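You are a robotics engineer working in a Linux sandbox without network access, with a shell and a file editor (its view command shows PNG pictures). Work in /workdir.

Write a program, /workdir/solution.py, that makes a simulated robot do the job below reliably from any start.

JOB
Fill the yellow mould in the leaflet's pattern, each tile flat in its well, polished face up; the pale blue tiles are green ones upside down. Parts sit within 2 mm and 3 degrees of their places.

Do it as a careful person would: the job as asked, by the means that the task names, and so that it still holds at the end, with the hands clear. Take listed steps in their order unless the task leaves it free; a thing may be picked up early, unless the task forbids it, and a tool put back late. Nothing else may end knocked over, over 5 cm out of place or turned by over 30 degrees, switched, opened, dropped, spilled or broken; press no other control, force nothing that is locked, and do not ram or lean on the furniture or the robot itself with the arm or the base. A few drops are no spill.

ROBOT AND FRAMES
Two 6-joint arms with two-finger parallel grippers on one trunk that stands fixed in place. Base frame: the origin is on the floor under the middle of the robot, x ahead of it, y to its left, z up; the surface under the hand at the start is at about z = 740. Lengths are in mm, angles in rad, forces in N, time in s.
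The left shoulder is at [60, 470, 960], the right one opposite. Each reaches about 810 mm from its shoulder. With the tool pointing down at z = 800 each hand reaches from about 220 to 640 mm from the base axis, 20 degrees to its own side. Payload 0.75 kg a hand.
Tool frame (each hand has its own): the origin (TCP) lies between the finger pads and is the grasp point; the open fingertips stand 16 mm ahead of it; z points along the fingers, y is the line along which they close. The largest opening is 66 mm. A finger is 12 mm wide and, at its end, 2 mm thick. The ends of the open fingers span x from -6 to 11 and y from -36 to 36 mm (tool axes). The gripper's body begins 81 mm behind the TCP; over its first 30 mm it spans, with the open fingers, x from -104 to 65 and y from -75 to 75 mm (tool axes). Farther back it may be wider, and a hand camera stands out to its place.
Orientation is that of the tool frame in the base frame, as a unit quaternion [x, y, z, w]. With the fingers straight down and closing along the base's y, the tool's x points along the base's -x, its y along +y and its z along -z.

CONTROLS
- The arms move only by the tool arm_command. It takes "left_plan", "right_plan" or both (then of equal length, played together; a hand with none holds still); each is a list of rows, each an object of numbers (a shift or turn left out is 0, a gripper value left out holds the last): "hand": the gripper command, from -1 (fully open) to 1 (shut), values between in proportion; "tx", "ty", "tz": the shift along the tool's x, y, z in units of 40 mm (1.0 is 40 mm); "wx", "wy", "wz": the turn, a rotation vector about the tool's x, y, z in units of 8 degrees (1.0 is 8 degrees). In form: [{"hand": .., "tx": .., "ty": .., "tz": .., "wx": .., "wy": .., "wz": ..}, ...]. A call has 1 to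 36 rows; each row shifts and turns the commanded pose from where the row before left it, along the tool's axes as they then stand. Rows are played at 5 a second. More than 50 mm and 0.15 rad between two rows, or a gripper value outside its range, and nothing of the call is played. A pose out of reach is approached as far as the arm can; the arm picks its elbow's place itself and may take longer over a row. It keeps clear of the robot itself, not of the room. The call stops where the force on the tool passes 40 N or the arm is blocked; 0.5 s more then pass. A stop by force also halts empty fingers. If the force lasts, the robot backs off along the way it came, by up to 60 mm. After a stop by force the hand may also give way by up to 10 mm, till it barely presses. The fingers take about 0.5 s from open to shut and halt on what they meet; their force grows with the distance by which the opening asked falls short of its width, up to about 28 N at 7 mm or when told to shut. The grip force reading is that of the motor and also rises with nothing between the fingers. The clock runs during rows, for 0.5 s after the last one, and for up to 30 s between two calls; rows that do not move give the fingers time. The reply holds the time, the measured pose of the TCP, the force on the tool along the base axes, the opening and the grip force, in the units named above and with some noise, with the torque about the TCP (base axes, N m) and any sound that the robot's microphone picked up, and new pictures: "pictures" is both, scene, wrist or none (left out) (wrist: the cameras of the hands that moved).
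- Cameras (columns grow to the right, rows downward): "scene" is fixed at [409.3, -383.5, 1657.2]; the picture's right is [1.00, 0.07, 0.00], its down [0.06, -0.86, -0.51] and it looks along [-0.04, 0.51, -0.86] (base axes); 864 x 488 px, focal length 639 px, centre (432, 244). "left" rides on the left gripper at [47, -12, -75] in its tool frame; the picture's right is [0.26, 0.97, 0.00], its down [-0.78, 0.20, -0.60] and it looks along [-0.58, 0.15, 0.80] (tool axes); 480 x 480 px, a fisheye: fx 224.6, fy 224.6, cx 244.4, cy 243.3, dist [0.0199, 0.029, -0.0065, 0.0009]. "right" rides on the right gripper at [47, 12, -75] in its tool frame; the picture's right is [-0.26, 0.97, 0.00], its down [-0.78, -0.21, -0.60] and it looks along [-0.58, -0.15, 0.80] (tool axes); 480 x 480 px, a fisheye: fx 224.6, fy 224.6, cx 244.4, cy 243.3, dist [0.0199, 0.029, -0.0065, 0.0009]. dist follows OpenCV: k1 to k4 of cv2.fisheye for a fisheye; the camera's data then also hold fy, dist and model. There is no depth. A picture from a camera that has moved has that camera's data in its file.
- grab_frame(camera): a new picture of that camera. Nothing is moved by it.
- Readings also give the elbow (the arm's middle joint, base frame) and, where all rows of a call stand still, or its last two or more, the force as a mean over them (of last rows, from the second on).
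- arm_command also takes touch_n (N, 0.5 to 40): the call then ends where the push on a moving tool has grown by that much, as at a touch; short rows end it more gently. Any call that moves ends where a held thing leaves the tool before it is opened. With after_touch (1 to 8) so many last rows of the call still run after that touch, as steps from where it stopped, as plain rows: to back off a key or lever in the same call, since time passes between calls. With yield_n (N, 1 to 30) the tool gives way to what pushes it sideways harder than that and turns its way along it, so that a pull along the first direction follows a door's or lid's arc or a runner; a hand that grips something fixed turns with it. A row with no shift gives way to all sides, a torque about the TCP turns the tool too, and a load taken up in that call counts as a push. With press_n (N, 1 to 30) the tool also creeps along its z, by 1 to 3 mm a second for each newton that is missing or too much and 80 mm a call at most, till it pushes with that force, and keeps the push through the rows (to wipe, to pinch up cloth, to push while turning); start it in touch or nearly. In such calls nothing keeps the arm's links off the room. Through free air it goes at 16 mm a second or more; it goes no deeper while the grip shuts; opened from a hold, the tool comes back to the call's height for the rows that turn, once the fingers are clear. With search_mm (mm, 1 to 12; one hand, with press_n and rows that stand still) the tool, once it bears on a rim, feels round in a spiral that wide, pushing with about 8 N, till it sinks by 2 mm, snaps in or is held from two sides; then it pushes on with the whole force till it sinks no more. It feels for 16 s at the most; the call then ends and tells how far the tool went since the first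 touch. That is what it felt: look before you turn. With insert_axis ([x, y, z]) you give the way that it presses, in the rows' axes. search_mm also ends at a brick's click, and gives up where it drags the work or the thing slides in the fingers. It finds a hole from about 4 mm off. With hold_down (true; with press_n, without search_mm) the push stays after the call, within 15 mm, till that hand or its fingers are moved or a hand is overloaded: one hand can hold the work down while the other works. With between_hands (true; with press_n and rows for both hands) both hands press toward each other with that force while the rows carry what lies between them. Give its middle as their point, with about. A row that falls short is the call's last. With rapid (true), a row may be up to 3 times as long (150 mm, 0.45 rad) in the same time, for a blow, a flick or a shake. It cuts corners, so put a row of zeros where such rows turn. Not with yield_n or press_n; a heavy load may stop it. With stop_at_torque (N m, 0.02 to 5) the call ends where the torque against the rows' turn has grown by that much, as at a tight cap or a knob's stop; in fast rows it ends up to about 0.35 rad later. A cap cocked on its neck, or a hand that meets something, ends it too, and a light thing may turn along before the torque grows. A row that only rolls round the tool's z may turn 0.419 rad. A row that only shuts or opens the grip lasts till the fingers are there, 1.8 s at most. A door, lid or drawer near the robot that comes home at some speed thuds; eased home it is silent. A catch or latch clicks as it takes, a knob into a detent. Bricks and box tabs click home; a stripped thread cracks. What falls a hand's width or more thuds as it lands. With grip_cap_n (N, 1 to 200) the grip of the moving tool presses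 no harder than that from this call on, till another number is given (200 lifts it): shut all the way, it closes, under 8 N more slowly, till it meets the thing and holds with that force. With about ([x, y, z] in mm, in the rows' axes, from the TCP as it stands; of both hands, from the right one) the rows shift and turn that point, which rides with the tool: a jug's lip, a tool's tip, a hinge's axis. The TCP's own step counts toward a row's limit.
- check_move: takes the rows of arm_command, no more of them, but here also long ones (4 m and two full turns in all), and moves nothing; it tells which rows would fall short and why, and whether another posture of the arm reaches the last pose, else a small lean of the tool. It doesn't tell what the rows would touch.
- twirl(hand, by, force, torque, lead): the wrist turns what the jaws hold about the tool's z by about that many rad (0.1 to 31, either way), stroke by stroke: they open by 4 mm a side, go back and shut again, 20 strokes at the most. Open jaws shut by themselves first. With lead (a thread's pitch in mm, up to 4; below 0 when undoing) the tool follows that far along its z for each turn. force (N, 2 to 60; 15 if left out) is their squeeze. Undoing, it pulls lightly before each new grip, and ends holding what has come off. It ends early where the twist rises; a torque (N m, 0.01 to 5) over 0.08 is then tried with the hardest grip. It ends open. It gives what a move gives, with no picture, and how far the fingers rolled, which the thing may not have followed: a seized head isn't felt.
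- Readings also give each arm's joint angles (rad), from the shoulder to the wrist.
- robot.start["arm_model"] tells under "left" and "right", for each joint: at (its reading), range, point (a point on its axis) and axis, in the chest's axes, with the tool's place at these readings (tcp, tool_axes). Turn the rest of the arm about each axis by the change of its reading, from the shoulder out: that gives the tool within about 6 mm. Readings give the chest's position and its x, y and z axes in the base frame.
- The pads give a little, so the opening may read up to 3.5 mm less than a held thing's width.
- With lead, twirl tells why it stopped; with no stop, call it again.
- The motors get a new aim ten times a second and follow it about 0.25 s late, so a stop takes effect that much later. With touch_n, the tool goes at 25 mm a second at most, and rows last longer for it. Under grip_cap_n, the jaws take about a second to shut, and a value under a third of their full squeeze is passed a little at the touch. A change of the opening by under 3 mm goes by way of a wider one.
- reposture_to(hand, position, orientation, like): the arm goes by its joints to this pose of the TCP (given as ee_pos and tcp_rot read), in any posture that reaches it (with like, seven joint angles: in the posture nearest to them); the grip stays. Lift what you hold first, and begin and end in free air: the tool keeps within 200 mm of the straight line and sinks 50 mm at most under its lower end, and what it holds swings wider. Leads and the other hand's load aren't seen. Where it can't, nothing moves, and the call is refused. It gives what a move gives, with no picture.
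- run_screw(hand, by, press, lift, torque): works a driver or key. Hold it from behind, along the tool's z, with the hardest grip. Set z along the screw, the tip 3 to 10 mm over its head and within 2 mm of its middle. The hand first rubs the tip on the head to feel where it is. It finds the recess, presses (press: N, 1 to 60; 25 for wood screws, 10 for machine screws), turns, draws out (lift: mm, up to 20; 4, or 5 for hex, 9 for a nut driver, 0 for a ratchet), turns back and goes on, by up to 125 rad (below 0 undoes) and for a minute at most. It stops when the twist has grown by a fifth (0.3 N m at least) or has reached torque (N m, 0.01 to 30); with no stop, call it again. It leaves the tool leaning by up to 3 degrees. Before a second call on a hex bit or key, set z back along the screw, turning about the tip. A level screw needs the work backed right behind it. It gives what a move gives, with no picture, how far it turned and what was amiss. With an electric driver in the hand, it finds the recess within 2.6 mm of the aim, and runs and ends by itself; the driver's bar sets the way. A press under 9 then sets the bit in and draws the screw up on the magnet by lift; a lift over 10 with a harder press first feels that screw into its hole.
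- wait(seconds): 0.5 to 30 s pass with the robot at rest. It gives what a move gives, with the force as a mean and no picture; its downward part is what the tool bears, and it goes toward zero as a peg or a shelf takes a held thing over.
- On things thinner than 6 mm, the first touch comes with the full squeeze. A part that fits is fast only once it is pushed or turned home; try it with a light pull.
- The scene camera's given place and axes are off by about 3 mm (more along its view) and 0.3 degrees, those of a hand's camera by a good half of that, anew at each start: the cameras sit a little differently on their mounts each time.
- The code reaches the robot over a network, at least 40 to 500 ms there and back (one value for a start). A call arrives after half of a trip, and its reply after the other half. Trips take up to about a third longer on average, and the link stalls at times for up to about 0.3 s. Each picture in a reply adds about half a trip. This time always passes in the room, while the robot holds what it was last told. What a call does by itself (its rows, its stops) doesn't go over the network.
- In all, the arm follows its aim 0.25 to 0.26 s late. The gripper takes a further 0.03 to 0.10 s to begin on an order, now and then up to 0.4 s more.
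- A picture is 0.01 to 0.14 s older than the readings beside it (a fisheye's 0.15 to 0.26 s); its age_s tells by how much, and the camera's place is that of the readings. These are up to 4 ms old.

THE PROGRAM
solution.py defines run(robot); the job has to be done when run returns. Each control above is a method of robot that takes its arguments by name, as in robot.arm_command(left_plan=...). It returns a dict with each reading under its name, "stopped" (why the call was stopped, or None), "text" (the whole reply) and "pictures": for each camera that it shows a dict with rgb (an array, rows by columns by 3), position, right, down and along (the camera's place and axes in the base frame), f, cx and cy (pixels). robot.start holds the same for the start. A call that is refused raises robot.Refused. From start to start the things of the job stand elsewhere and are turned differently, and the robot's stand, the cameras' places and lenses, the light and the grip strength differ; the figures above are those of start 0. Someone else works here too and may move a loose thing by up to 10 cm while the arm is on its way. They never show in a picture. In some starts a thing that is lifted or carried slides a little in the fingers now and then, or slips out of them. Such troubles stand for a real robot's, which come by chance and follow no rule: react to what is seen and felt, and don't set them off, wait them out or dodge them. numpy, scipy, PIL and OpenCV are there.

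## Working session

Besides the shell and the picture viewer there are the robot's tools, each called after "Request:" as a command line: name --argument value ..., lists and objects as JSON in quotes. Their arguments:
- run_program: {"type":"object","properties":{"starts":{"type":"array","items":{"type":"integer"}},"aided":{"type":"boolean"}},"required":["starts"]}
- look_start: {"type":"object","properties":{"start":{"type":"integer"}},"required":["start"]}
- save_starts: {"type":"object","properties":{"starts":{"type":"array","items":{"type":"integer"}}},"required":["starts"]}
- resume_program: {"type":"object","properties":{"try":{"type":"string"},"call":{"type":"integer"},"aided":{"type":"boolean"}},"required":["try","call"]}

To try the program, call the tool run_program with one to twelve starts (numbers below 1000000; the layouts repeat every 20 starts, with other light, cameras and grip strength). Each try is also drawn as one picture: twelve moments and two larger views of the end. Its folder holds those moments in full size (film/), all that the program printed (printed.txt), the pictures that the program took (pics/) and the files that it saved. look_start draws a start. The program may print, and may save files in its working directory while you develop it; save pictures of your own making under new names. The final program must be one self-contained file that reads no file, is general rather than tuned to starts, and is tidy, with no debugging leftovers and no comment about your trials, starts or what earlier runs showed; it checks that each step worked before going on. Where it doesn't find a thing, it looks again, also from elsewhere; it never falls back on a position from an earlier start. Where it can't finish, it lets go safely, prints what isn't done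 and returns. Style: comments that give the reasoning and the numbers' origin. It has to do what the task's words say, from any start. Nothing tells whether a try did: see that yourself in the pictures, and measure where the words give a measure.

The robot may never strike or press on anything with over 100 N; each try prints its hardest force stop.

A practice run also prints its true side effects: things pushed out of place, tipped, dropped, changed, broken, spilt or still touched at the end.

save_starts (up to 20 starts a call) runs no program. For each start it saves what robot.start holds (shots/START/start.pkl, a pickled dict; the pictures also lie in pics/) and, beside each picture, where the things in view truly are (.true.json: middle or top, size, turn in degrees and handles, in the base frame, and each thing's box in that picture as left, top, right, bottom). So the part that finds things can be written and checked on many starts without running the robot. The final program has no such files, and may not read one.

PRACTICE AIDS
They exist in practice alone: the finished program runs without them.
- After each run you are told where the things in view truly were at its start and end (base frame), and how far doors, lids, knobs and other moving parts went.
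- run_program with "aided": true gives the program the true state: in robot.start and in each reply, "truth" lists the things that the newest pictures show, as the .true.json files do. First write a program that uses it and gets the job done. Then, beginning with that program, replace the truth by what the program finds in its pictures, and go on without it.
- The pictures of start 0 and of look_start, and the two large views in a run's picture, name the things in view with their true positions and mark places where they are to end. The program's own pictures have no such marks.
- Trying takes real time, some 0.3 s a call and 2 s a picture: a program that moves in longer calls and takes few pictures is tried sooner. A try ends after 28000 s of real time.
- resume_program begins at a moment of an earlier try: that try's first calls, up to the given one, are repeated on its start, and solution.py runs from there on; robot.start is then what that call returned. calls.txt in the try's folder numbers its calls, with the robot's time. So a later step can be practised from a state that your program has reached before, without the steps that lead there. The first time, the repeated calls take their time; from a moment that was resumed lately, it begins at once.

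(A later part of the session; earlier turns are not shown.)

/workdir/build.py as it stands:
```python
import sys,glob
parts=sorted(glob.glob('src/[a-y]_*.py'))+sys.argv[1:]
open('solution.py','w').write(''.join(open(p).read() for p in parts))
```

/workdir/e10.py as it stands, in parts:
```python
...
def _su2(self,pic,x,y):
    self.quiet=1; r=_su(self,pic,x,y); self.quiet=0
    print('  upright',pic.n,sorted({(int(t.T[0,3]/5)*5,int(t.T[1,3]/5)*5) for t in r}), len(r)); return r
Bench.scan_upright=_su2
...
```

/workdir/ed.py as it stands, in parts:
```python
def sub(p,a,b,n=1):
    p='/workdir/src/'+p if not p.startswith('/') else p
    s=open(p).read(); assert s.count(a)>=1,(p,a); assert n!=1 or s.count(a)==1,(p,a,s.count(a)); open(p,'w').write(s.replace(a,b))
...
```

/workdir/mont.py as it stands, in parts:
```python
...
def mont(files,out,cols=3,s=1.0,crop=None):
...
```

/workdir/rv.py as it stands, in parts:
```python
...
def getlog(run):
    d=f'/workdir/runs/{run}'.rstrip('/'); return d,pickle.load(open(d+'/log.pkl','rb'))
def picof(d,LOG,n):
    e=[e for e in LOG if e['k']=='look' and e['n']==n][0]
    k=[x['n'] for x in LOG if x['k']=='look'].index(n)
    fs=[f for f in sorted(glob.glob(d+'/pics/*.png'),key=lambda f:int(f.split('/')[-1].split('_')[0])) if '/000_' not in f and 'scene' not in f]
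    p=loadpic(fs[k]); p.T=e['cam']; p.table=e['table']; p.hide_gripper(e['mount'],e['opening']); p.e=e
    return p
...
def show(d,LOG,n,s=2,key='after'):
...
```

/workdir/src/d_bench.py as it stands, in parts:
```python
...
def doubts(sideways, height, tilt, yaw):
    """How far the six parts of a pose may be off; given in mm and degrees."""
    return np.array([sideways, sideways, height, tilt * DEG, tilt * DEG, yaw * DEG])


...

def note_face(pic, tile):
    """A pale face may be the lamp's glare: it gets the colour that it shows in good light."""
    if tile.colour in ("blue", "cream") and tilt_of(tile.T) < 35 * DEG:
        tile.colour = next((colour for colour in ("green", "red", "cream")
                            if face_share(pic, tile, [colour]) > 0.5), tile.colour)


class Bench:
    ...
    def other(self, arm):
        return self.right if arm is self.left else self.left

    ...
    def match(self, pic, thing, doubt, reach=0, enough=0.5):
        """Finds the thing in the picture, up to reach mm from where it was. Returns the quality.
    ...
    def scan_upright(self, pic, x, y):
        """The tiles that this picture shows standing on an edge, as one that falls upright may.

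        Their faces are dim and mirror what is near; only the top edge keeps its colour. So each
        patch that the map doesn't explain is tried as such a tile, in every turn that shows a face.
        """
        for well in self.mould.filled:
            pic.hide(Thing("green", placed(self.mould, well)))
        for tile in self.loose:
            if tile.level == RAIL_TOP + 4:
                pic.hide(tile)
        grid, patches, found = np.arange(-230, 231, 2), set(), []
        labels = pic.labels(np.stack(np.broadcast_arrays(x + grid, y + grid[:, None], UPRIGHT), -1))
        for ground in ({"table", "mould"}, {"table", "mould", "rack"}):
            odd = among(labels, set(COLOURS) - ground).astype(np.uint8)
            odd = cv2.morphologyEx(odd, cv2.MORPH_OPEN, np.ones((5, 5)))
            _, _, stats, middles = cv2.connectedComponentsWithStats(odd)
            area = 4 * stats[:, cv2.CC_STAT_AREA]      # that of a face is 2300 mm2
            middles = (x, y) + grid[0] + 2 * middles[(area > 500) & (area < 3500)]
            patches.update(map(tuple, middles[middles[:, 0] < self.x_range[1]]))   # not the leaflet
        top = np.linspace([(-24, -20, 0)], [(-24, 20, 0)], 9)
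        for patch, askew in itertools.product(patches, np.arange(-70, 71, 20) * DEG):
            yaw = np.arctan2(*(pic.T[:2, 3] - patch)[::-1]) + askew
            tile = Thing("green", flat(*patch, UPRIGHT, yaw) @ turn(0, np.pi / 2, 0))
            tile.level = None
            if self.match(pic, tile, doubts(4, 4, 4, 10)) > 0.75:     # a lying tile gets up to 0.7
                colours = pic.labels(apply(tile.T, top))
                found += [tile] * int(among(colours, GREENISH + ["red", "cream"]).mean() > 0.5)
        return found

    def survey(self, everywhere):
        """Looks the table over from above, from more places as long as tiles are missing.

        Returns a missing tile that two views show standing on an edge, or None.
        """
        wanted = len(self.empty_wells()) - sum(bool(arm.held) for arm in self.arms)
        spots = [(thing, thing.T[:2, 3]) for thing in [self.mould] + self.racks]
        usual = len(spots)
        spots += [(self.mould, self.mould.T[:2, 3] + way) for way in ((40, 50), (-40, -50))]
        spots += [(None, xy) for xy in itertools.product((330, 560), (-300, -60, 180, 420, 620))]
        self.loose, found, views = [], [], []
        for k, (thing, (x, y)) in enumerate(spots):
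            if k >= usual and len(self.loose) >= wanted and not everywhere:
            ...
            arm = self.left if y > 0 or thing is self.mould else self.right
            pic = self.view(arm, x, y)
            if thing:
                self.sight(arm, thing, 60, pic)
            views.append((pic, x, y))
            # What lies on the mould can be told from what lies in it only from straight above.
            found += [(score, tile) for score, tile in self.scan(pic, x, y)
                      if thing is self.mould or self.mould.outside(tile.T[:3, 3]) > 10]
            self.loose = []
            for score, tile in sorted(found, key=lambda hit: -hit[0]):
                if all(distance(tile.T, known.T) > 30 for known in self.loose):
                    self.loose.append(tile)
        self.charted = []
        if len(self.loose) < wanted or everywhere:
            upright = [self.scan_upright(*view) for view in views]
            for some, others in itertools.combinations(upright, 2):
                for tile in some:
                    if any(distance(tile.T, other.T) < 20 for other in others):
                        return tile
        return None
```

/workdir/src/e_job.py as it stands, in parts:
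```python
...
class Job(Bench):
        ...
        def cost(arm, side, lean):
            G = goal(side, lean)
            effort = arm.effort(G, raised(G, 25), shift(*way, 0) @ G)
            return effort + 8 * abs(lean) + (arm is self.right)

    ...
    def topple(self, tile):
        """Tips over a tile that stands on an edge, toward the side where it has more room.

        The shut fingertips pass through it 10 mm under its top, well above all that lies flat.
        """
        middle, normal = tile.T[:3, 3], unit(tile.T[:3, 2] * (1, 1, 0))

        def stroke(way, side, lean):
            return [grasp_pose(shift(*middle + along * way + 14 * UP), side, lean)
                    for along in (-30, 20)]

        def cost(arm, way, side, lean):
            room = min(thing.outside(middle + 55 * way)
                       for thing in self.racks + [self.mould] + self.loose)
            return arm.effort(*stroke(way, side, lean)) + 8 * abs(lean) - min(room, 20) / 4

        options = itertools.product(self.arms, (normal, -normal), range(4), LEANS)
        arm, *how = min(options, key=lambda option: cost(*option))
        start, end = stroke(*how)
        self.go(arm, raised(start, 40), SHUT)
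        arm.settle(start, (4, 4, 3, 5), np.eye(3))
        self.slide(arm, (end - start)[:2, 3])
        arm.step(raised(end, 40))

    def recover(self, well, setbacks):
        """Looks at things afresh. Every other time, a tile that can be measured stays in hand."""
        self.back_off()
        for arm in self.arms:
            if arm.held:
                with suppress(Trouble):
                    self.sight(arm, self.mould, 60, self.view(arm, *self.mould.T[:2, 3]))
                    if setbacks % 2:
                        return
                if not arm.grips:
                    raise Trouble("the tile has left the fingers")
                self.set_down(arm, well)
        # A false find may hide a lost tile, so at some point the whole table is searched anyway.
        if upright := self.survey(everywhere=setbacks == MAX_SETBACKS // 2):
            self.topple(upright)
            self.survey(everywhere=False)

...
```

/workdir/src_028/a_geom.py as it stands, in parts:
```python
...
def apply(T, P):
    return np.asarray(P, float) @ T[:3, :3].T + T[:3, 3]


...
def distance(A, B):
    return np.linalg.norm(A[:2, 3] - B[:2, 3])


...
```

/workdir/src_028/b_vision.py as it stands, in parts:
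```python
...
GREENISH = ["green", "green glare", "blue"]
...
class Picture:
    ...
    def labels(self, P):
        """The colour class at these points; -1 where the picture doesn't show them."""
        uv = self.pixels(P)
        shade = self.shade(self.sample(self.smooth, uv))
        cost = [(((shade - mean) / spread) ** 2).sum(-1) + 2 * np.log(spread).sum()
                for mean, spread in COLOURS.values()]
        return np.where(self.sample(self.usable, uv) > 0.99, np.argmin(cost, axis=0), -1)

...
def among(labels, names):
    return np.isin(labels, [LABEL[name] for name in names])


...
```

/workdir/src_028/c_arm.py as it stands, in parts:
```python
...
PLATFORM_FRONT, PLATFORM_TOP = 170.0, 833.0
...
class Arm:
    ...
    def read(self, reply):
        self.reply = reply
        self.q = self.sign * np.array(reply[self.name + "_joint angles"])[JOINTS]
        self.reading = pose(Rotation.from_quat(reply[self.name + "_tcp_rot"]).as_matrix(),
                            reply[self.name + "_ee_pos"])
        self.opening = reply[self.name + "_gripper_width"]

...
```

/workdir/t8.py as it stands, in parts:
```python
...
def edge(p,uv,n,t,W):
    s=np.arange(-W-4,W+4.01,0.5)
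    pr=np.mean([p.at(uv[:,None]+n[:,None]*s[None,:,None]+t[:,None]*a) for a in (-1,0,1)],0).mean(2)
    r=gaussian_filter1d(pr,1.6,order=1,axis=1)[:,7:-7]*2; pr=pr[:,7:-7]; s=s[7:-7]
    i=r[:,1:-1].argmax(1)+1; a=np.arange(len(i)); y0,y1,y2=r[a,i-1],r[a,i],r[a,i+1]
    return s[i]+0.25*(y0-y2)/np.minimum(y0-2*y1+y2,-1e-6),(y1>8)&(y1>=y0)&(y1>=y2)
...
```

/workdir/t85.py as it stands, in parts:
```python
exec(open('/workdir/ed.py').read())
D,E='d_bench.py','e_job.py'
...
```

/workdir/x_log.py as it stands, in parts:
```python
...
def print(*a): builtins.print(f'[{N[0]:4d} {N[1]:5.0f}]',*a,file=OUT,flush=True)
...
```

```bash
cd /workdir && grep -E "STAND|topple|ROUND|Setback|harness|loose|Traceback|cannot" runs/031_start*/log.txt | cut -c1-200
```

```text
runs/031_start208/log.txt:[  12    24]   loose 16 [('c', 396, -109, 760.0), ('c', 423, 487, 760.0), ('c', 343, 486, 760.0), ('r', 343, 399, 760.0), ('g', 263, 487, 760.0), ('g', 465, -208, 760.0), ('b
runs/031_start208/log.txt:[  14    33] harness trouble the tile isn't seen
runs/031_start208/log.txt:[  28    58] STAND blue 362 175 True normal [ 1.0 -0.0  0.0]
runs/031_start208/log.txt:[  40    81] harness trouble the tile isn't seen
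runs/031_start208/log.txt:[  83   172]   loose 15 [('c', 392, -105, 760.0), ('r', 345, 399, 760.0), ('c', 504, 488, 760.0), ('c', 345, 486, 760.0), ('g', 265, 487, 760.0), ('b', 265, 398, 760.0), ('b'
runs/031_start208/log.txt:[ 122   266]   loose 15 [('c', 392, -105, 760.0), ('r', 346, 399, 760.0), ('c', 345, 486, 760.0), ('c', 426, 487, 760.0), ('g', 265, 487, 760.0), ('g', 385, -194, 760.0), ('b
runs/031_start208/log.txt:[ 161   358]   loose 15 [('c', 392, -105, 760.0), ('c', 425, 487, 760.0), ('c', 345, 486, 760.0), ('r', 345, 399, 760.0), ('g', 265, 487, 760.0), ('b', 265, 398, 760.0), ('g'
runs/031_start208/log.txt:[ 200   459]   loose 15 [('c', 392, -105, 760.0), ('c', 426, 487, 760.0), ('c', 345, 486, 760.0), ('r', 345, 399, 760.0), ('g', 265, 487, 760.0), ('g', 465, -205, 760.0), ('b
runs/031_start208/log.txt:[ 200   459] ROUND DONE 15
runs/031_start208/log.txt:[ 203   484] harness trouble the tile isn't seen
runs/031_start208/log.txt:[ 209   499] harness trouble the tile isn't seen
runs/031_start208/log.txt:[ 221   521] STAND cream 350 265 False normal [ 0.9 -0.4  0.0]
runs/031_start208/log.txt:[ 269   613]   loose 14 [('c', 345, 486, 760.0), ('r', 345, 399, 760.0), ('g', 265, 487, 760.0), ('b', 265, 398, 760.0), ('b', 305, -186, 760.0), ('g', 385, -195, 760.0), ('r
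runs/031_start208/log.txt:[ 269   613]   topple [364.5 182.2 762.8] [-1.0 -0.1  0.1]
runs/031_start208/log.txt:[ 310   711]   loose 15 [('c', 345, 486, 760.0), ('r', 345, 399, 760.0), ('g', 265, 487, 760.0), ('b', 265, 398, 760.0), ('b', 336, 173, None), ('g', 384, -195, 760.0), ('g',
runs/031_start208/log.txt:[ 349   811]   loose 15 [('c', 344, 486, 760.0), ('r', 345, 398, 760.0), ('b', 337, 175, None), ('g', 465, -205, 760.0), ('b', 264, 397, 760.0), ('b', 305, -186, 760.0), ('g'
runs/031_start208/log.txt:[ 349   811]   topple [352.8 265.6 763.7] [ 0.9 -0.4 -0.1]
runs/031_start208/log.txt:[ 361   859]   loose 16 [('c', 345, 486, 760.0), ('c', 425, 487, 760.0), ('r', 345, 399, 760.0), ('g', 265, 487, 760.0), ('b', 336, 175, None), ('b', 265, 398, 760.0), ('b', 
runs/031_start208/log.txt:[ 361   859] ROUND DONE 16
runs/031_start213/log.txt:[  12    27]   loose 16 [('c', 567, 540, 760.0), ('c', 486, 547, 760.0), ('r', 478, 460, 760.0), ('g', 428, -106, 760.0), ('b', 342, -25, 760.0), ('b', 348, -113, 760.0), ('c
runs/031_start213/log.txt:[  20    44] STAND green 363 321 False normal [-0.8 -0.6  0.0]
runs/031_start213/log.txt:[  21    47] harness trouble stopped in row 8 (left hand): the held thing left the tool; the commanded pose is now the measured one
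runs/031_start213/log.txt:[  32    61] STAND blue 347 171 False normal [-0.4  0.9  0.0]
runs/031_start213/log.txt:[  53   101] STAND red 464 -207 False normal [-0.4 -0.9  0.0]
runs/031_start213/log.txt:[ 105   218]   loose 14 [('c', 484, 546, 760.0), ('c', 565, 539, 760.0), ('r', 475, 459, 760.0), ('b', 342, -26, 760.0), ('g', 424, -81, None), ('b', 395, 467, 760.0), ('g', 
runs/031_start213/log.txt:[ 105   218]   topple [ 462.4 -212.3  765.2] [0.4 0.9 0.0]
runs/031_start213/log.txt:[ 148   344]   loose 15 [('c', 566, 538, 760.0), ('c', 485, 545, 760.0), ('r', 476, 459, 760.0), ('g', 423, -79, None), ('b', 342, -27, 760.0), ('b', 505, -13, 760.0), ('b', 
runs/031_start213/log.txt:[ 187   460]   loose 14 [('c', 485, 546, 760.0), ('c', 566, 539, 760.0), ('g', 422, -80, None), ('r', 476, 459, 760.0), ('b', 342, -26, 760.0), ('g', 406, 555, 760.0), ('b', 
runs/031_start213/log.txt:[ 187   460]   topple [356.0 181.6 764.9] [ 0.4 -0.9  0.0]
runs/031_start213/log.txt:[ 199   509]   loose 16 [('c', 485, 545, 760.0), ('r', 476, 459, 760.0), ('b', 342, -27, 760.0), ('g', 424, -81, None), ('b', 365, 157, 744.0), ('b', 396, 466, 760.0), ('b', 
runs/031_start213/log.txt:[ 199   509] ROUND DONE 16
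runs/031_start213/log.txt:[ 209   528] STAND blue 390 82 False normal [0.8 0.7 0.0]
runs/031_start213/log.txt:[ 231   565] STAND green 496 -182 False normal [-0.4 -0.9  0.0]
runs/031_start213/log.txt:[ 253   606] STAND cream 359 313 False normal [-0.8 -0.6  0.0]
runs/031_start213/log.txt:[ 255   612] harness trouble the tile in the fingers isn't seen
runs/031_start213/log.txt:[ 305   722]   loose 15 [('c', 485, 545, 760.0), ('r', 476, 458, 760.0), ('b', 343, -25, 760.0), ('g', 405, 555, 760.0), ('c', 566, 538, 760.0), ('b', 364, 155, 744.0), ('b',
runs/031_start213/log.txt:[ 305   722]   topple [ 486.6 -186.8  763.3] [-0.6 -0.8  0.0]
runs/031_start213/log.txt:[ 348   852]   loose 15 [('c', 485, 545, 760.0), ('c', 566, 538, 760.0), ('b', 343, -26, 760.0), ('r', 476, 458, 760.0), ('g', 423, -79, None), ('b', 364, 156, 744.0), ('g', 
runs/031_start213/log.txt:[ 366   923]   loose 16 [('c', 485, 545, 760.0), ('c', 565, 538, 760.0), ('r', 476, 458, 760.0), ('b', 343, -25, 760.0), ('b', 364, 156, 744.0), ('g', 425, -80, None), ('g', 
runs/031_start213/log.txt:[ 366   923] ROUND DONE 16
```

```bash
cd /workdir && grep -E "upright|STAND|topple|ROUND" runs/031_start208/log.txt | cut -c1-160 | grep -v "\[\] 0" | head -60; sed -n 1,60p runs/031_start208/log.txt | cut -c1-220
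```

```text
[  28    58] STAND blue 362 175 True normal [ 1.0 -0.0  0.0]
[  83   172]   upright 64 [(180, -265)] 1
[  83   172]   upright 67 [(360, 175)] 3
[ 122   266]   upright 106 [(360, 175)] 2
[ 161   358]   upright 142 [(180, -265)] 1
[ 161   358]   upright 145 [(360, 175)] 4
[ 200   459]   upright 181 [(180, -265)] 1
[ 200   459]   upright 184 [(360, 175)] 3
[ 200   459] ROUND DONE 15
[ 221   521] STAND cream 350 265 False normal [ 0.9 -0.4  0.0]
[ 269   613]   upright 245 [(360, 180)] 2
[ 269   613]   upright 250 [(180, -270)] 1
[ 269   613]   upright 253 [(360, 175)] 4
[ 269   613]   upright 265 [(350, 265)] 2
[ 269   613]   topple [364.5 182.2 762.8] [-1.0 -0.1  0.1]
[ 310   711]   upright 284 [(350, 265)] 2
[ 349   811]   upright 323 [(350, 265)] 2
[ 349   811]   upright 330 [(180, -260), (180, -195), (180, -105)] 3
[ 349   811]   upright 345 [(355, 260)] 1
[ 349   811]   topple [352.8 265.6 763.7] [ 0.9 -0.4 -0.1]
[ 361   859] ROUND DONE 16
[   0     0]   recover
[   2     5]       step [ 0.3 -0.6 30.0] miss [-0.3  0.6 -2.1] [0.2 0.2 0.2] F [-8.2 14.8 -9.5]
[   4     7]       step [ 0.6  0.4 30.0] miss [-0.9 -1.2  0.5] [-0.2  0.1  0.0] F [ 0.2 -0.8 -5.8]
[   4     7]   survey
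[   7    12]     match mould  60 0.90 [-13.6  15.5  -0.7] [-0.7  2.0 -0.5]
[   7    12]   scan [('b', 1.71, 316, -102), ('b', 1.47, 471, -119), ('c', 2.0, 396, -109), ('c', 2.0, 396, -109)]
[   9    17]     match rack  60 0.98 [13.5  0.5  2.0] [ 0.0 -1.8  0.2]
[   9    17]   scan [('r', 2.0, 343, 399), ('r', 1.86, 507, 400), ('g', 1.99, 263, 487), ('b', 1.99, 263, 398), ('g', 1.86, 423, 399), ('c', 2.0, 423, 487), ('c', 1.6, 503, 487), ('c', 2.0, 343, 486), ('c', 2.0, 343, 486
[  12    24]     match rack  60 0.90 [-19.4  36.3   2.0] [ 5.0  3.3 -3.1]
[  12    24]   scan [('r', 1.66, 545, -218), ('r', 1.67, 557, -133), ('g', 1.99, 465, -208), ('g', 1.98, 384, -199), ('b', 1.92, 305, -190), ('b', 0.91, 472, -120), ('b', 0.9, 318, -104), ('c', 1.0, 395, -110), ('c', 1.0
[  12    24]   loose 16 [('c', 396, -109, 760.0), ('c', 423, 487, 760.0), ('c', 343, 486, 760.0), ('r', 343, 399, 760.0), ('g', 263, 487, 760.0), ('g', 465, -208, 760.0), ('b', 263, 398, 760.0), ('g', 384, -199, 760.0), 
[  12    24]   pick
[  14    33]     match green  30 0.26 [0.0 0.0 0.0] [0.0 0.0 0.0]
[  14    33]     match green  40 0.26 [0.0 0.0 0.0] [0.0 0.0 0.0]
[  14    33]     match green  4 0.07 [0.0 0.0 0.0] [0.0 0.0 0.0]
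[  14    33] harness trouble the tile isn't seen
[  17    38]       step [20.7 -3.2 21.5] miss [ 1.1 -0.2  1.0] [ 0.1 -0.3 -0.3] F [-15.7  -8.2   1.7]
[  17    38]   pick
[  20    49]     match blue  30 0.70 [-5.4 11.6  0.6] [-0.5 -0.6  1.1]
[  20    49]   grip
[  21    51]       step [ -5.9  10.0 -25.9] miss [2.4 0.4 0.4] [ 0.0 -0.1  0.4] F [ 2.3 -2.2  2.2]
[  22    52]       step [-2.4 -0.4 -0.4] miss [ 1.8 -0.3  0.9] [-0.3 -0.1  0.4] F [ 2.1 -2.5 -2.4]
[  23    53]       step [-1.8  0.3 -0.9] miss [ 1.3 -0.5  1.0] [-0.3 -0.0  0.3] F [ 1.8  0.0 -1.1]
[  24    54]       step [-1.3  0.5 -1.0] miss [ 0.3 -0.0  0.4] [0.0 0.1 0.0] F [-1.4  3.3 -0.8]
[  25    54]     match blue  0 0.77 [0.3 0.1 0.3] [ 0.1 -0.2  0.5]
[  26    56]   gripped 46.9 depth 5.2
[  27    58]       step [ 0.0  0.0 25.0] miss [ 0.3 -0.5 -0.8] [ 0.3  0.1 -0.1] F [ 5.7 -9.3 -8.4]
[  28    58]     match blue held 0 0.72 [ 0.1 -0.4  1.2] [ 0.3  0.0 -0.1]
[  28    58] STAND blue 362 175 True normal [ 1.0 -0.0  0.0]
[  30    63]     match blue held 0 0.90 [-0.1 -0.1  1.5] [ 0.3 -0.8  0.0]
[  31    64]       step [  0.2   3.0 -58.6] miss [-1.2 -1.5  3.0] [-0.1 -0.4  0.0] F [-10.2   5.5   3.4]
[  32    66]       step [  1.2   1.5 -18.8] miss [-0.6 -1.3  0.6] [-0.1 -0.3  0.1] F [-11.6   6.4   4.2]
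[  32    66]   let_go
[  34    68]       step [49.8 -2.2 49.1] miss [0.9 0.7 2.7] [-0.1 -0.0  0.5] F [-16.8   9.9   2.8]
[  35    70]       step [ 0.0  0.0 60.0] miss [ 0.0 -0.1 -1.7] [0.2 0.1 0.1] F [-0.4 -0.5 -5.6]
[  35    70]   pick
[  38    79]     match red  30 0.45 [0.0 0.0 0.0] [0.0 0.0 0.0]
[  38    79]     match red  40 0.52 [18.3 37.1  1.8] [-0.5 -0.4 -3.9]
[  38    79]   grip
[  39    81]       step [19.0 39.6  3.9] miss [-1.7  3.7  1.1] [ 0.3 -0.3  0.3] F [-15.8  -7.2   3.6]
[  40    81]     match red  15 0.19 [0.0 0.0 0.0] [0.0 0.0 0.0]
[  40    81]     match red  25 0.50 [0.0 0.0 0.0] [0.0 0.0 0.0]
[  40    81]     match red  4 0.16 [0.0 0.0 0.0] [0.0 0.0 0.0]
[  40    81] harness trouble the tile isn't seen
[  43    87]       step [ -2.8 -21.1  21.1] miss [ 0.8 -2.7 -2.6] [-0.0  0.5 -0.5] F [16.9  7.8 -4.7]
[  43    87]   recover
[  46    90]       step [ -2.8 -21.1  21.2] miss [ 2.0 -0.8 -2.1] [ 0.1 -0.2 -0.2] F [15.2  7.4 -4.4]
[  46    90]   survey
[  49    98]     match mould  60 0.79 [-3.4  5.2  0.2] [ 0.2 -0.0 -0.1]
[  49    98]   scan [('b', 1.04, 463, -114), ('c', 2.0, 392, -105), ('c', 2.0, 392, -105)]
[  51   102]     match rack  60 0.98 [2.4 0.4 0.0] [ 0.1 -0.1  0.1]
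[  51   102]   scan [('r', 2.0, 345, 399), ('r', 1.89, 509, 401), ('g', 1.99, 265, 487), ('b', 1.99, 265, 398), ('g', 1.87, 425, 399), ('c', 2.0, 345, 486), ('c', 2.0, 504, 488), ('c', 1.83, 426, 488), ('c', 2.0, 504, 48
[  54   108]     match rack  60 0.98 [1.0 3.7 1.4] [ 0.4 -0.0 -0.3]
[  54   108]   scan [('r', 1.92, 558, -130), ('r', 1.89, 547, -215), ('g', 1.67, 465, -205), ('g', 1.92, 385, -195), ('b', 1.97, 305, -186), ('b', 1.84, 475, -117), ('c', 1.0, 395, -106), ('c', 1.0, 395, -106)]
[  57   116]     match mould  60 0.86 [ 0.1 -1.4  0.8] [ 0.2 -0.2 -0.0]
[  57   116]   scan []
[  59   120]     match mould  60 0.80 [-1.2  2.4 -0.2] [-0.0  0.3  0.1]
[  59   120]   scan [('b', 0.87, 303, -178), ('g', 1.39, 384, -188), ('c', 0.96, 390, -103), ('c', 0.96, 390, -103)]
[  62   128]   scan [('r', 0.77, 551, -217), ('b', 0.95, 305, -181)]
[  64   131]   scan [('r', 0.86, 547, -132), ('b', 0.95, 303, -189), ('b', 0.92, 470, -118), ('c', 0.97, 392, -109), ('c', 1.0, 392, -109)]
```

```bash
cd /workdir && cat x_log.py | head -80; cat t91.py; cat vs.py
```

```text
# ---- development log
import pickle, time, traceback, builtins
np.set_printoptions(precision=1, suppress=True, linewidth=170, floatmode='fixed')
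LOG=[]; OUT=open('log.txt','w'); N=[0,0.0]
def print(*a): builtins.print(f'[{N[0]:4d} {N[1]:5.0f}]',*a,file=OUT,flush=True)
def fmt(d): return f"{d[:3]} {d[3:]/DEG}"
class Proxy:
    def __init__(s,r): s._r=r; s.start=r.start; s.Refused=r.Refused
    def __getattr__(s,k):
        def f(**kw):
            r=getattr(s._r,k)(**kw); N[0]+=1; N[1]=r.get('t',N[1])
            if r.get('stopped'): print('STOPPED',r['stopped'])
            return r
        return f
def patch(cls,name):
    def deco(g):
        old=getattr(cls,name); setattr(cls,name,lambda *a,**k:g(old,*a,**k))
    return deco
@patch(Arm,'look')
def _(old,arm):
    pic=old(arm); pic.n=N[0]; pic.arm=arm.name
    LOG.append(dict(k='look',n=N[0],arm=arm.name,q=arm.q,reading=arm.reading,cam=pic.T,mount=arm.mount,opening=arm.opening,table=arm.table,grasp=arm.grasp if arm.held else None)); return pic
@patch(Arm,'play')
def _(old,arm,aims,*a,**k):
    q,aim=arm.q,arm.aim
    try: return old(arm,aims,*a,**k)
    finally: LOG.append(dict(k='play',n=N[0],arm=arm.name,q0=q,aim0=aim,q=arm.q,aim=arm.aim,steps=len(aims),bias=arm.bias.copy(),force=arm.reply[arm.name+'_ft_force'],opening=arm.opening,grip=arm.reply[arm.name+'_grasp_force']))
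@patch(Arm,'step')
def _(old,arm,T,*a):
    p=arm.pose; want=arm.joints_for(T,arm.q); old(arm,T,*a); LOG[-1].update(want=want,goal=T,pose=arm.pose,pose0=p)
    print('      step',(T[:3,3]-p[:3,3]),'miss',fmt(difference(arm.pose,T)),'F',np.array(arm.reply[arm.name+'_ft_force']))
@patch(Bench,'match')
def _(old,self,pic,thing,doubt,reach=0,**k):
    b=thing.T; r=old(self,pic,thing,doubt,reach,**k)
    LOG.append(dict(k='match',n=getattr(pic,'n',0),cam=pic.T,table=pic.table,colour=thing.colour,before=b,after=thing.T,doubt=doubt,reach=reach,score=r,filled=list(thing.filled),
        held=any(a.held is thing for a in self.arms),loose=[t.T for t in self.loose if t is not thing]))
    if not getattr(self,'quiet',0): print('    match',thing.colour,'held' if LOG[-1]['held'] else '',reach,f'{r:.2f}',fmt(difference(thing.T,b)))
    return r
@patch(Bench,'scan')
def _(old,self,*a):
    self.quiet=1; r=old(self,*a); self.quiet=0; print('  scan',[(t.colour[0],round(float(s),2),int(t.T[0,3]),int(t.T[1,3])) for s,t in r]); return r
@patch(Bench,'sight')
def _(old,self,arm,thing,*a):
    r=old(self,arm,thing,*a)
    if arm.held and thing is self.mould and getattr(self,'cur',None):
        T=inv(placed(thing,self.cur))@arm.held.T; c=apply(T,LOW_CORNER)
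        print('   state',c[:2]*LOW-24,f'h {c[2]+WELL_FLOOR+4-RIB_TOP:.1f}',rotvec((T@inv(TILT))[:3,:3])/DEG,f'depth {grip_depth(arm):.1f}')
    return r
for _n in ('pick','insert','set_down','hand_over','let_go','survey','recover','grip','straddle','check_all','withdraw','slide'):
    def _f(old,self,*a,_n=_n,**k):
        print(' ',_n)
        if _n=='insert': self.cur=a[1]
        if _n=='set_down': self.cur=None
        r=old(self,*a,**k)
        if _n=='survey': print('  loose',len(self.loose),[(t.colour[0],int(t.T[0,3]),int(t.T[1,3]),t.level) for t in self.loose])
        if _n=='grip': print('  gripped',a[0].opening,f'depth {grip_depth(a[0]):.1f}')
        return r
    patch(Job,_n)(_f)
@patch(Bench,'check_held')
def _(old,self,arm,pic):
    b=arm.pose@arm.grasp; t=arm.held
    LOG.append(dict(k='match',n=pic.n,cam=pic.T,table=pic.table,colour=t.colour,before=b,after=b,doubt=doubts(.1,.1,.1,.1),reach=0,score=0,filled=[],held=True,loose=[])); e=LOG[-1]
    old(self,arm,pic); e['after']=t.T
@patch(Job,'stands_out')
def _(old,self,arm,well):
    r=old(self,arm,well); print('  misfit',r.astype(int),SIDES[0]); tile=self.mould.filled[well]; LOG.append(dict(k='misfit',n=N[0],well=well,off=r,colour=tile.colour,T=tile.T,mould=self.mould.T)); return r
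SIDES=['']
_sip=sides_in_place
def sides_in_place(*a):
    s=_sip(*a); SIDES[0]=''.join('.' if np.isnan(x) else str(int(x)) for x in s); return s
@patch(Arm,'restart')
def _(old,arm):
    if arm.aim is not None: print('  restart',arm.short_of(arm.aim[:6]-arm.droop(arm.q))*[1,1,1,1e3,1e3,1e3])
    old(arm)
@patch(Job,'shift_mould')
def _(old,self):
    T=self.mould.T; old(self)
    if distance(T,self.mould.T)>1: print('  drawn',fmt(difference(self.mould.T,T)))
exec(open('/workdir/rv.py').read())
import re
def surveys(run):
    d,L=getlog(run.replace('/','_start')); lines=open(d+'/log.txt').read().splitlines(); out=[]
    for l in lines:
        m=re.match(r'\[ *(\d+)',l)
        if not m: continue
        n=int(m.group(1))
        if l.endswith('survey'): n0=n
        if '  loose ' in l: out.append((n0,n,eval(l[l.index('[(',12):]) if '[(' in l else []))
    return d,L,out
for run in sys.argv[2:]:
    d,L,S=surveys(run)
    for n0,n1,loose in S[1::2]:
        if sys.argv[1]=='off' and all(t[3]==760 for t in loose): continue
        ms=[e for e in L if e['k']=='match' and n0<e['n']<=n1 and e['score']>0.5]
        b=Bench.__new__(Bench); b.mould=thingof([e for e in ms if e['colour']=='mould'][-1]); b.racks=[thingof(e) for e in ms if e['colour']=='rack'][:2]
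        xs=np.concatenate([t.corners()[:,0] for t in b.racks+[b.mould]]); b.x_range=xs.min(),xs.max(); b.loose=[]
        for c,x,y,lev in loose:
            c=[e for e in L if e['k']=='match' and n0<e['n']<=n1 and e['colour'] not in HALF and abs(e['after'][0,3]-x)<1.1 and abs(e['after'][1,3]-y)<1.1]
            t=thingof(c[0]); t.level=lev; b.loose.append(t)
        print(run,n0,n1,len(loose),[t for t in loose if t[3]!=760]); t0=time.time()
        for e in [e for e in L if e['k']=='look' and n0<e['n']<=n1]:
            p=picof(d,L,e['n']); x,y=p.T[:2,3]+(60,0)
            r=[(1,t) for t in b.scan_upright(p,x,y)]; keep=[]
            for s,t in r:
                if s>0.6 and all(distance(t.T,k.T)>20 for _,k in keep): keep.append((s,t))
            if keep: print('    ',e['n'],[(round(float(s),2),int(t.T[0,3]),int(t.T[1,3]),int(t.T[2,3]),round(tilt_of(t.T)/DEG)) for s,t in keep])
        print('    time %.0f'%(time.time()-t0))
# vs.py scale cols run:n[:key] ...   overlays of several looks
exec(open('/workdir/rv.py').read())
ims=[]; s=float(sys.argv[1])
for a in sys.argv[3:]:
    r,n,*k=a.split(':'); d,L=getlog(r if 'start' in r else f'{RUN}_start{r}') if 0 else (None,None)
    d=f'/workdir/runs/{r.replace("/","_start")}'; L=pickle.load(open(d+'/log.pkl','rb'))
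    im=show(d,L,int(n),2,*k); im=cv2.resize(im,None,fx=s/2,fy=s/2,interpolation=cv2.INTER_AREA)[:int(440*s)]; cv2.putText(im,a,(5,20),0,0.6,(255,255,255),2); ims.append(im)
mont(ims,'v/a.png',int(sys.argv[2]),1)
```

```bash
cd /workdir && ls runs/031_start208/pics | head -5; python3 - <<'E'
exec(open('/workdir/rv.py').read())
d,L=getlog('031_start208')
ims=[]
for n in (49,57,59,64,67,330):
    try:
        p=picof(d,L,n); 
        import glob
        f=[g for g in glob.glob(d+'/pics/*.png') if int(g.split('/')[-1].split('_')[0])==n]
        print(n,f,p.T[:3,3])
        im=cv2.imread(f[0])[...,::-1].copy(); cv2.putText(im,str(n),(5,20),0,0.7,(255,255,255),2); ims.append(im)
    except Exception as e: print(n,e)
mont(ims,'v/a.png',3,1)
E
grep -n "platform\|PLATFORM" src/*.py
```

```text
000_left.json
000_left.png
000_right.json
000_right.png
000_scene.json
49 [] [ 342.26   84.22 1027.18]
49 list index out of range
57 [] [ 383.69  135.74 1027.15]
57 list index out of range
59 [] [ 301.19   34.99 1026.94]
59 list index out of range
64 [] [ 265.89  -47.67 1024.1 ]
64 list index out of range
67 [] [ 269.04  168.56 1024.71]
67 list index out of range
330 [] [ 262.15  -49.18 1024.48]
330 list index out of range
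src/c_arm.py:21:# description; and its own platform in front of the table, measured in pictures. The robot bends
src/c_arm.py:26:PLATFORM_FRONT, PLATFORM_TOP = 170.0, 833.0
src/c_arm.py:29:def clear_of_platform(T):
src/c_arm.py:31:    return np.all((x > PLATFORM_FRONT + 12) | (z > PLATFORM_TOP + 12))
src/c_arm.py:237:        clear = clear_of_platform(T) and clear_of_platform(read)
src/e_job.py:21:EASY_NEAR = 300.0     # the least x at which the hand clears the platform however it is turned
src/e_job.py:239:        if clear_of_platform(T):Traceback (most recent call last):
  File "<stdin>", line 12, in <module>
  File "/workdir/mont.py", line 10, in mont
    H=max(i.shape[0] for i in ims); W=max(i.shape[1] for i in ims)
ValueError: max() iterable argument is empty
```

```bash
cd /workdir && cat rv.py | head -40; python3 - <<'E'
exec(open('/workdir/rv.py').read())
d,L=getlog('031_start208')
ims=[]
for n in (49,57,59,64,67,330):
    p=picof(d,L,n); im=np.ascontiguousarray(show(d,L,n,1)); cv2.putText(im,str(n),(5,20),0,0.7,(255,255,255),2); ims.append(im)
mont(ims,'v/a.png',3,1)
E
```

```text
# replay helpers
exec(open('/workdir/dev.py').read())
def getlog(run):
    d=f'/workdir/runs/{run}'.rstrip('/'); return d,pickle.load(open(d+'/log.pkl','rb'))
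def picof(d,LOG,n):
    e=[e for e in LOG if e['k']=='look' and e['n']==n][0]
    k=[x['n'] for x in LOG if x['k']=='look'].index(n)
    fs=[f for f in sorted(glob.glob(d+'/pics/*.png'),key=lambda f:int(f.split('/')[-1].split('_')[0])) if '/000_' not in f and 'scene' not in f]
    p=loadpic(fs[k]); p.T=e['cam']; p.table=e['table']; p.hide_gripper(e['mount'],e['opening']); p.e=e
    return p
def thingof(e,key='after'):
    t=Thing(e['colour'],e[key]); t.filled={w:None for w in e['filled']}; return t
def show(d,LOG,n,s=2,key='after'):
    p=picof(d,LOG,n); ms=[e for e in LOG if e['k']=='match' and e['n']==n]
    im=None
    for e in ms:
        p.T=e['cam']
        o=overlay(p,[thingof(e,key)],s,e['loose'] if e['colour'] in('mould','rack') else [])
        if im is None: im=o
        else:
            base=overlay(p,[],s); m=(o!=base).any(2); im[m]=o[m]
    return im if im is not None else overlay(p,[],s)
def zoom(d,LOG,n,z=4,r=90,which=0,key='after',gain=1.0,raw=False):
    p=picof(d,LOG,n); ms=[e for e in LOG if e['k']=='match' and e['n']==n]; e=ms[which]; p.T=e['cam']
    t=thingof(e,key); ts=[] if raw else [t]+[thingof(x) for x in ms if x['colour'] in('mould',)][-1:]
    im=crop(p,t,z,r,ts,gain); cv2.putText(im,str(n),(5,20),0,0.7,(255,255,255),2); return im
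PAT=dict(zip(WELLS,[dict(R='red',G='green',C='cream')[c] for c in 'CGGRGCRGGRCGRGGC']))
def thingof(e,key='after'):
    t=Thing(e['colour'],e[key]); t.filled={w:Thing(PAT[w],np.eye(4)) for w in e['filled']}; return t
def replay(run,n,which=-1):
    d,L=getlog(run.replace('/','_start')+'/'); p=picof(d,L,n); ms=[e for e in L if e['k']=='match' and e['n']==n]
    for h in ms:
        if h['held']: p.T=h['cam']; hh=h
    if any(h['held'] for h in ms) and not ms[which]['held']: p.hide(thingof(hh))
    e=ms[which]; p.T=e['cam']; return p,e,thingof(e,'before')
```

View /workdir/v/a.png

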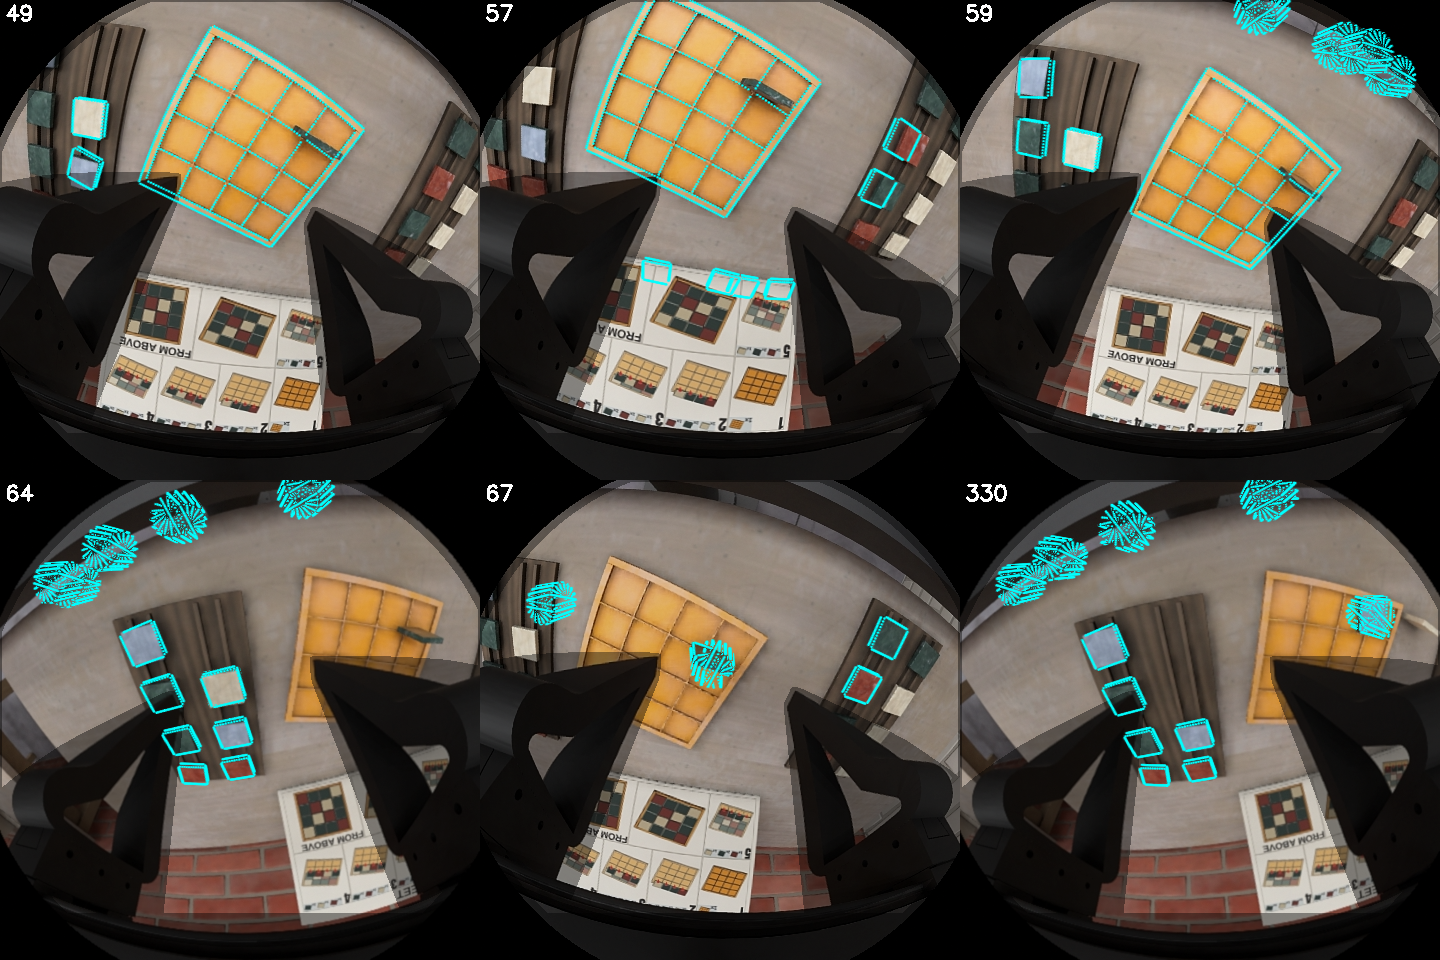

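```bash
cd /workdir && grep -hE "  upright" runs/031_start213/log.txt | grep -v "\[\] 0" | cut -c1-120; cp -r src src_031; python3 - <<'E'
exec(open('/workdir/ed.py').read())
sub('src/d_bench.py',"""            patches.update(map(tuple, middles[middles[:, 0] < self.x_range[1]]))   # not the leaflet
""","""            # Nearer by is the table's edge, and farther off the leaflet.
            patches.update((u, v) for u, v in middles if PLATFORM_FRONT + 50 < u < self.x_range[1])
""")
sub('src/d_bench.py',"""        Returns a missing tile that two views show standing on an edge, or None.
""","""        Returns those of the missing tiles that are seen standing on an edge.
""")
sub('src/d_bench.py',"""            self.loose = []
            for score, tile in sorted(found, key=lambda hit: -hit[0]):
                if all(distance(tile.T, known.T) > 30 for known in self.loose):
                    self.loose.append(tile)
        self.charted = []
        if len(self.loose) < wanted or everywhere:
            upright = [self.scan_upright(*view) for view in views]
            for some, others in itertools.combinations(upright, 2):
                for tile in some:
                    if any(distance(tile.T, other.T) < 20 for other in others):
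                        return tile
        return None
""","""            self.loose = distinct(found)
        self.charted = []
        if len(self.loose) >= wanted and not everywhere:
            return []
        return distinct([hit for view in views for hit in self.scan_upright(*view)])
""")
sub('src/d_bench.py',"""def note_face(pic, tile):""",'''def distinct(hits):
    """Of tiles found with a score, maybe in several pictures, the best find for each."""
    tiles = []
    for _, tile in sorted(hits, key=lambda hit: -hit[0]):
        if all(distance(tile.T, known.T) > 30 for known in tiles):
            tiles.append(tile)
    return tiles


def note_face(pic, tile):''')
sub('src/d_bench.py',"""            if self.match(pic, tile, doubts(4, 4, 4, 10)) > 0.75:     # a lying tile gets up to 0.7
                colours = pic.labels(apply(tile.T, top))
                found += [tile] * int(among(colours, GREENISH + ["red", "cream"]).mean() > 0.5)
        return found
""","""            score = self.match(pic, tile, doubts(4, 4, 4, 10))     # a lying tile gets up to 0.7
            coloured = among(pic.labels(apply(tile.T, top)), GREENISH + ["red", "cream"])
            if score > 0.75 and coloured.mean() > 0.5:
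                found.append((score, tile))
        return found
""")
sub('src/d_bench.py','''"""The tiles that this picture shows standing on an edge, as one that falls upright may.
''','''"""Likewise, the tiles that stand on an edge, as one that falls upright may.
''')
sub('src/e_job.py',"""        arm, *how = min(options, key=lambda option: cost(*option))
        start, end = stroke(*how)
""","""        arm, *how = min(options, key=lambda option: cost(*option))
        if cost(arm, *how) == np.inf:
            return
        start, end = stroke(*how)
""")
sub('src/e_job.py',"""            self.topple(upright)
""","""            for tile in upright:
                self.topple(tile)
""")
sub('t91.py',"r=[(1,t) for t in b.scan_upright(p,x,y)]","r=b.scan_upright(p,x,y)")
sub('t91.py',"S[1::2]","S[::1]")
sub('e10.py',"for t in r}), len(r))","for _,t in r}), len(r))")
E
cat dev.py | head -20; ls -d runs/028_* runs/026_*
```

```text
[ 105   218]   upright 76 [(460, -210)] 3
[ 105   218]   upright 86 [(345, 165), (345, 170)] 4
[ 105   218]   upright 91 [(345, 185)] 5
[ 105   218]   upright 96 [(460, -205)] 6
[ 105   218]   upright 98 [(460, -210)] 5
[ 148   344]   upright 124 [(355, 180)] 2
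[ 148   344]   upright 129 [(345, 165), (350, 175)] 4
[ 148   344]   upright 132 [(355, 180)] 3
[ 148   344]   upright 134 [(345, 185)] 5
[ 187   460]   upright 163 [(355, 180)] 4
[ 187   460]   upright 168 [(345, 165), (350, 170)] 4
[ 187   460]   upright 173 [(345, 185)] 5
[ 305   722]   upright 296 [(485, -185)] 3
[ 305   722]   upright 298 [(485, -185)] 2
import pickle, json, glob, sys, time
for f in sorted(glob.glob('/workdir/src/[a-y]_*.py')): exec(compile(open(f).read(),f,'exec'))
np.set_printoptions(precision=2, suppress=True, linewidth=170)
from mont import mont
from truth import load
def start(i): return pickle.load(open(f'/workdir/shots/{i}/start.pkl','rb'))
def loadpic(f):
    d=json.load(open(f[:-4]+'.json')); d['rgb']=cv2.imread(f)[...,::-1].copy(); return Picture(d)

def overlay(pic,things,s=2,tiles=()):
    im=pic.rgb[...,::-1]*(0.6+0.4*pic.usable[...,None]); im=cv2.resize(im.astype(np.uint8),None,fx=s,fy=s,interpolation=cv2.INTER_CUBIC)
    for t in things:
        r=outline(t,apply(inv(t.T),pic.T[:3,3])); P=apply(t.T,r[:,:3]); k=~hidden(P,pic.T[:3,3],[x for x in tiles if x is not t])
        for u in pic.pixels(P[k]): cv2.circle(im,tuple(int(((a+.5)*s-.5)*16) for a in u),10,(255,255,0),-1,cv2.LINE_AA,4)
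    return im
def logpic(e,s=0):
    p=Picture(start(s)['pictures'][e['arm']]); p.rgb=e['rgb'].astype(np.float32); p.T=e['cam']; p.table=e['table']; p.hide_gripper(e['mount'],e['opening']); return p
def crop(pic,thing,z=4,r=85,things=None,gain=1.0,tiles=()):
    u=pic.pixels(thing.T[:3,3]); im=overlay(pic,things if things is not None else [thing],z,tiles)
    im=cv2.copyMakeBorder(im,r*z,r*z,r*z,r*z,0); x,y=(np.clip(u,0,479)*z).astype(int)
runs/026_start108
runs/026_start112
runs/026_start113
runs/026_start114
runs/026_start116
runs/026_start117
runs/026_start118
runs/026_start119
runs/026_start120
runs/026_start124
runs/026_start161
runs/026_start163
runs/028_start127
runs/028_start128
runs/028_start129
runs/028_start130
runs/028_start131
runs/028_start132
runs/028_start133
runs/028_start134
runs/028_start135
runs/028_start136
runs/028_start137
runs/028_start138Traceback (most recent call last):
  File "<stdin>", line 2, in <module>
  File "<string>", line 3, in sub
FileNotFoundError: [Errno 2] No such file or directory: '/workdir/src/src/d_bench.py'
```

```bash
cd /workdir && cat ed.py; python3 - <<'E'
exec(open('/workdir/ed.py').read())
sub('d_bench.py',"""            patches.update(map(tuple, middles[middles[:, 0] < self.x_range[1]]))   # not the leaflet
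""","""            # Nearer by is the table's edge, and farther off the leaflet.
            patches.update((u, v) for u, v in middles if PLATFORM_FRONT + 50 < u < self.x_range[1])
""")
sub('d_bench.py',"""        Returns a missing tile that two views show standing on an edge, or None.
""","""        Returns those of the missing tiles that are seen standing on an edge.
""")
sub('d_bench.py',"""            self.loose = []
            for score, tile in sorted(found, key=lambda hit: -hit[0]):
                if all(distance(tile.T, known.T) > 30 for known in self.loose):
                    self.loose.append(tile)
        self.charted = []
        if len(self.loose) < wanted or everywhere:
            upright = [self.scan_upright(*view) for view in views]
            for some, others in itertools.combinations(upright, 2):
                for tile in some:
                    if any(distance(tile.T, other.T) < 20 for other in others):
                        return tile
        return None
""","""            self.loose = distinct(found)
        self.charted = []
        if len(self.loose) >= wanted and not everywhere:
            return []
        return distinct([hit for view in views for hit in self.scan_upright(*view)])
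""")
sub('d_bench.py',"""def note_face(pic, tile):""",'''def distinct(hits):
    """Of tiles found with a score, maybe in several pictures, the best find for each."""
    tiles = []
    for _, tile in sorted(hits, key=lambda hit: -hit[0]):
        if all(distance(tile.T, known.T) > 30 for known in tiles):
            tiles.append(tile)
    return tiles


def note_face(pic, tile):''')
sub('d_bench.py',"""            if self.match(pic, tile, doubts(4, 4, 4, 10)) > 0.75:     # a lying tile gets up to 0.7
                colours = pic.labels(apply(tile.T, top))
                found += [tile] * int(among(colours, GREENISH + ["red", "cream"]).mean() > 0.5)
        return found
""","""            score = self.match(pic, tile, doubts(4, 4, 4, 10))     # a lying tile gets up to 0.7
            coloured = among(pic.labels(apply(tile.T, top)), GREENISH + ["red", "cream"])
            if score > 0.75 and coloured.mean() > 0.5:
                found.append((score, tile))
        return found
""")
sub('d_bench.py','''"""The tiles that this picture shows standing on an edge, as one that falls upright may.
''','''"""Likewise, the tiles that stand on an edge, as one that falls upright may.
''')
sub('e_job.py',"""        arm, *how = min(options, key=lambda option: cost(*option))
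        start, end = stroke(*how)
""","""        arm, *how = min(options, key=lambda option: cost(*option))
        if cost(arm, *how) == np.inf:
            return
        start, end = stroke(*how)
""")
sub('e_job.py',"""            self.topple(upright)
""","""            for tile in upright:
                self.topple(tile)
""")
sub('../t91.py',"r=[(1,t) for t in b.scan_upright(p,x,y)]","r=b.scan_upright(p,x,y)")
sub('../t91.py',"S[1::2]","S[::1]")
sub('../e10.py',"for t in r}), len(r))","for _,t in r}), len(r))")
E
export OMP_NUM_THREADS=1
(timeout 560 python3 t91.py all 028/127 028/128 028/129 028/130 028/131 028/132 026/108 026/112 026/113 026/114 026/116 026/117 > o1.txt 2>&1 &) ; timeout 560 python3 t91.py all 028/133 028/134 028/135 028/136 028/137 028/138 026/118 026/119 026/120 026/124 026/161 026/163 > o2.txt 2>&1; sleep 5; grep -v time o1.txt o2.txt | cut -c1-170
```

```text
def sub(p,a,b,n=1):
    p='/workdir/src/'+p if not p.startswith('/') else p
    s=open(p).read(); assert s.count(a)>=1,(p,a); assert n!=1 or s.count(a)==1,(p,a,s.count(a)); open(p,'w').write(s.replace(a,b))
def between(p,a,b,new):
    p='/workdir/src/'+p if not p.startswith('/') else p
    s=open(p).read(); i=s.index(a); j=s.index(b,i+1) if b else len(s); open(p,'w').write(s[:i]+new+s[j:])
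o2.txt:028/133 4 12 16 []
o2.txt:028/134 4 12 16 []
o2.txt:028/135 19 27 16 []
o2.txt:028/135 346 353 6 []
o2.txt:028/136 4 12 16 []
o2.txt:     12 [(0.78, 587, -69, 762, 98), (0.77, 575, -151, 764, 91)]
o2.txt:028/136 38 45 16 [('c', 429, 67, None)]
o2.txt:028/136 121 128 14 [('b', 362, 335, None)]
o2.txt:028/137 4 12 16 []
o2.txt:     12 [(0.91, 363, -187, 764, 87)]
o2.txt:028/138 6 13 16 []
o2.txt:028/138 332 339 8 [('g', 268, 341, 744.0)]
o2.txt:028/138 445 452 5 [('g', 371, 256, None)]
o2.txt:026/118 6 14 16 []
o2.txt:026/118 107 115 14 [('g', 211, -17, 744.0), ('b', 391, -89, None)]
o2.txt:026/119 4 12 17 [('c', 369, -48, None), ('b', 449, -40, None)]
o2.txt:     12 [(0.79, 312, -156, 764, 96)]
o2.txt:026/119 266 274 8 []
o2.txt:026/120 4 13 16 []
o2.txt:026/120 132 140 13 [('r', 420, 28, None)]
o2.txt:026/120 434 443 3 [('b', 313, 52, None)]
o2.txt:026/124 4 13 16 []
o2.txt:     10 [(0.77, 261, -157, 764, 89)]
o2.txt:026/161 4 12 16 []
o2.txt:     12 [(0.81, 362, -171, 764, 93)]
o2.txt:026/161 45 53 16 [('c', 308, -50, 744.0)]
o2.txt:026/161 134 142 14 []
o2.txt:026/161 464 472 4 []
o2.txt:026/163 4 12 16 [('g', 421, 350, None)]
o2.txt:026/163 190 202 11 [('c', 324, 1, 744.0)]
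```

```bash
cd /workdir && sleep 20; grep -v time o1.txt | cut -c1-170; pgrep -f t91.py; python3 build.py x_log.py e10.py; rm -f log.txt
```

```text
8510
8512
```

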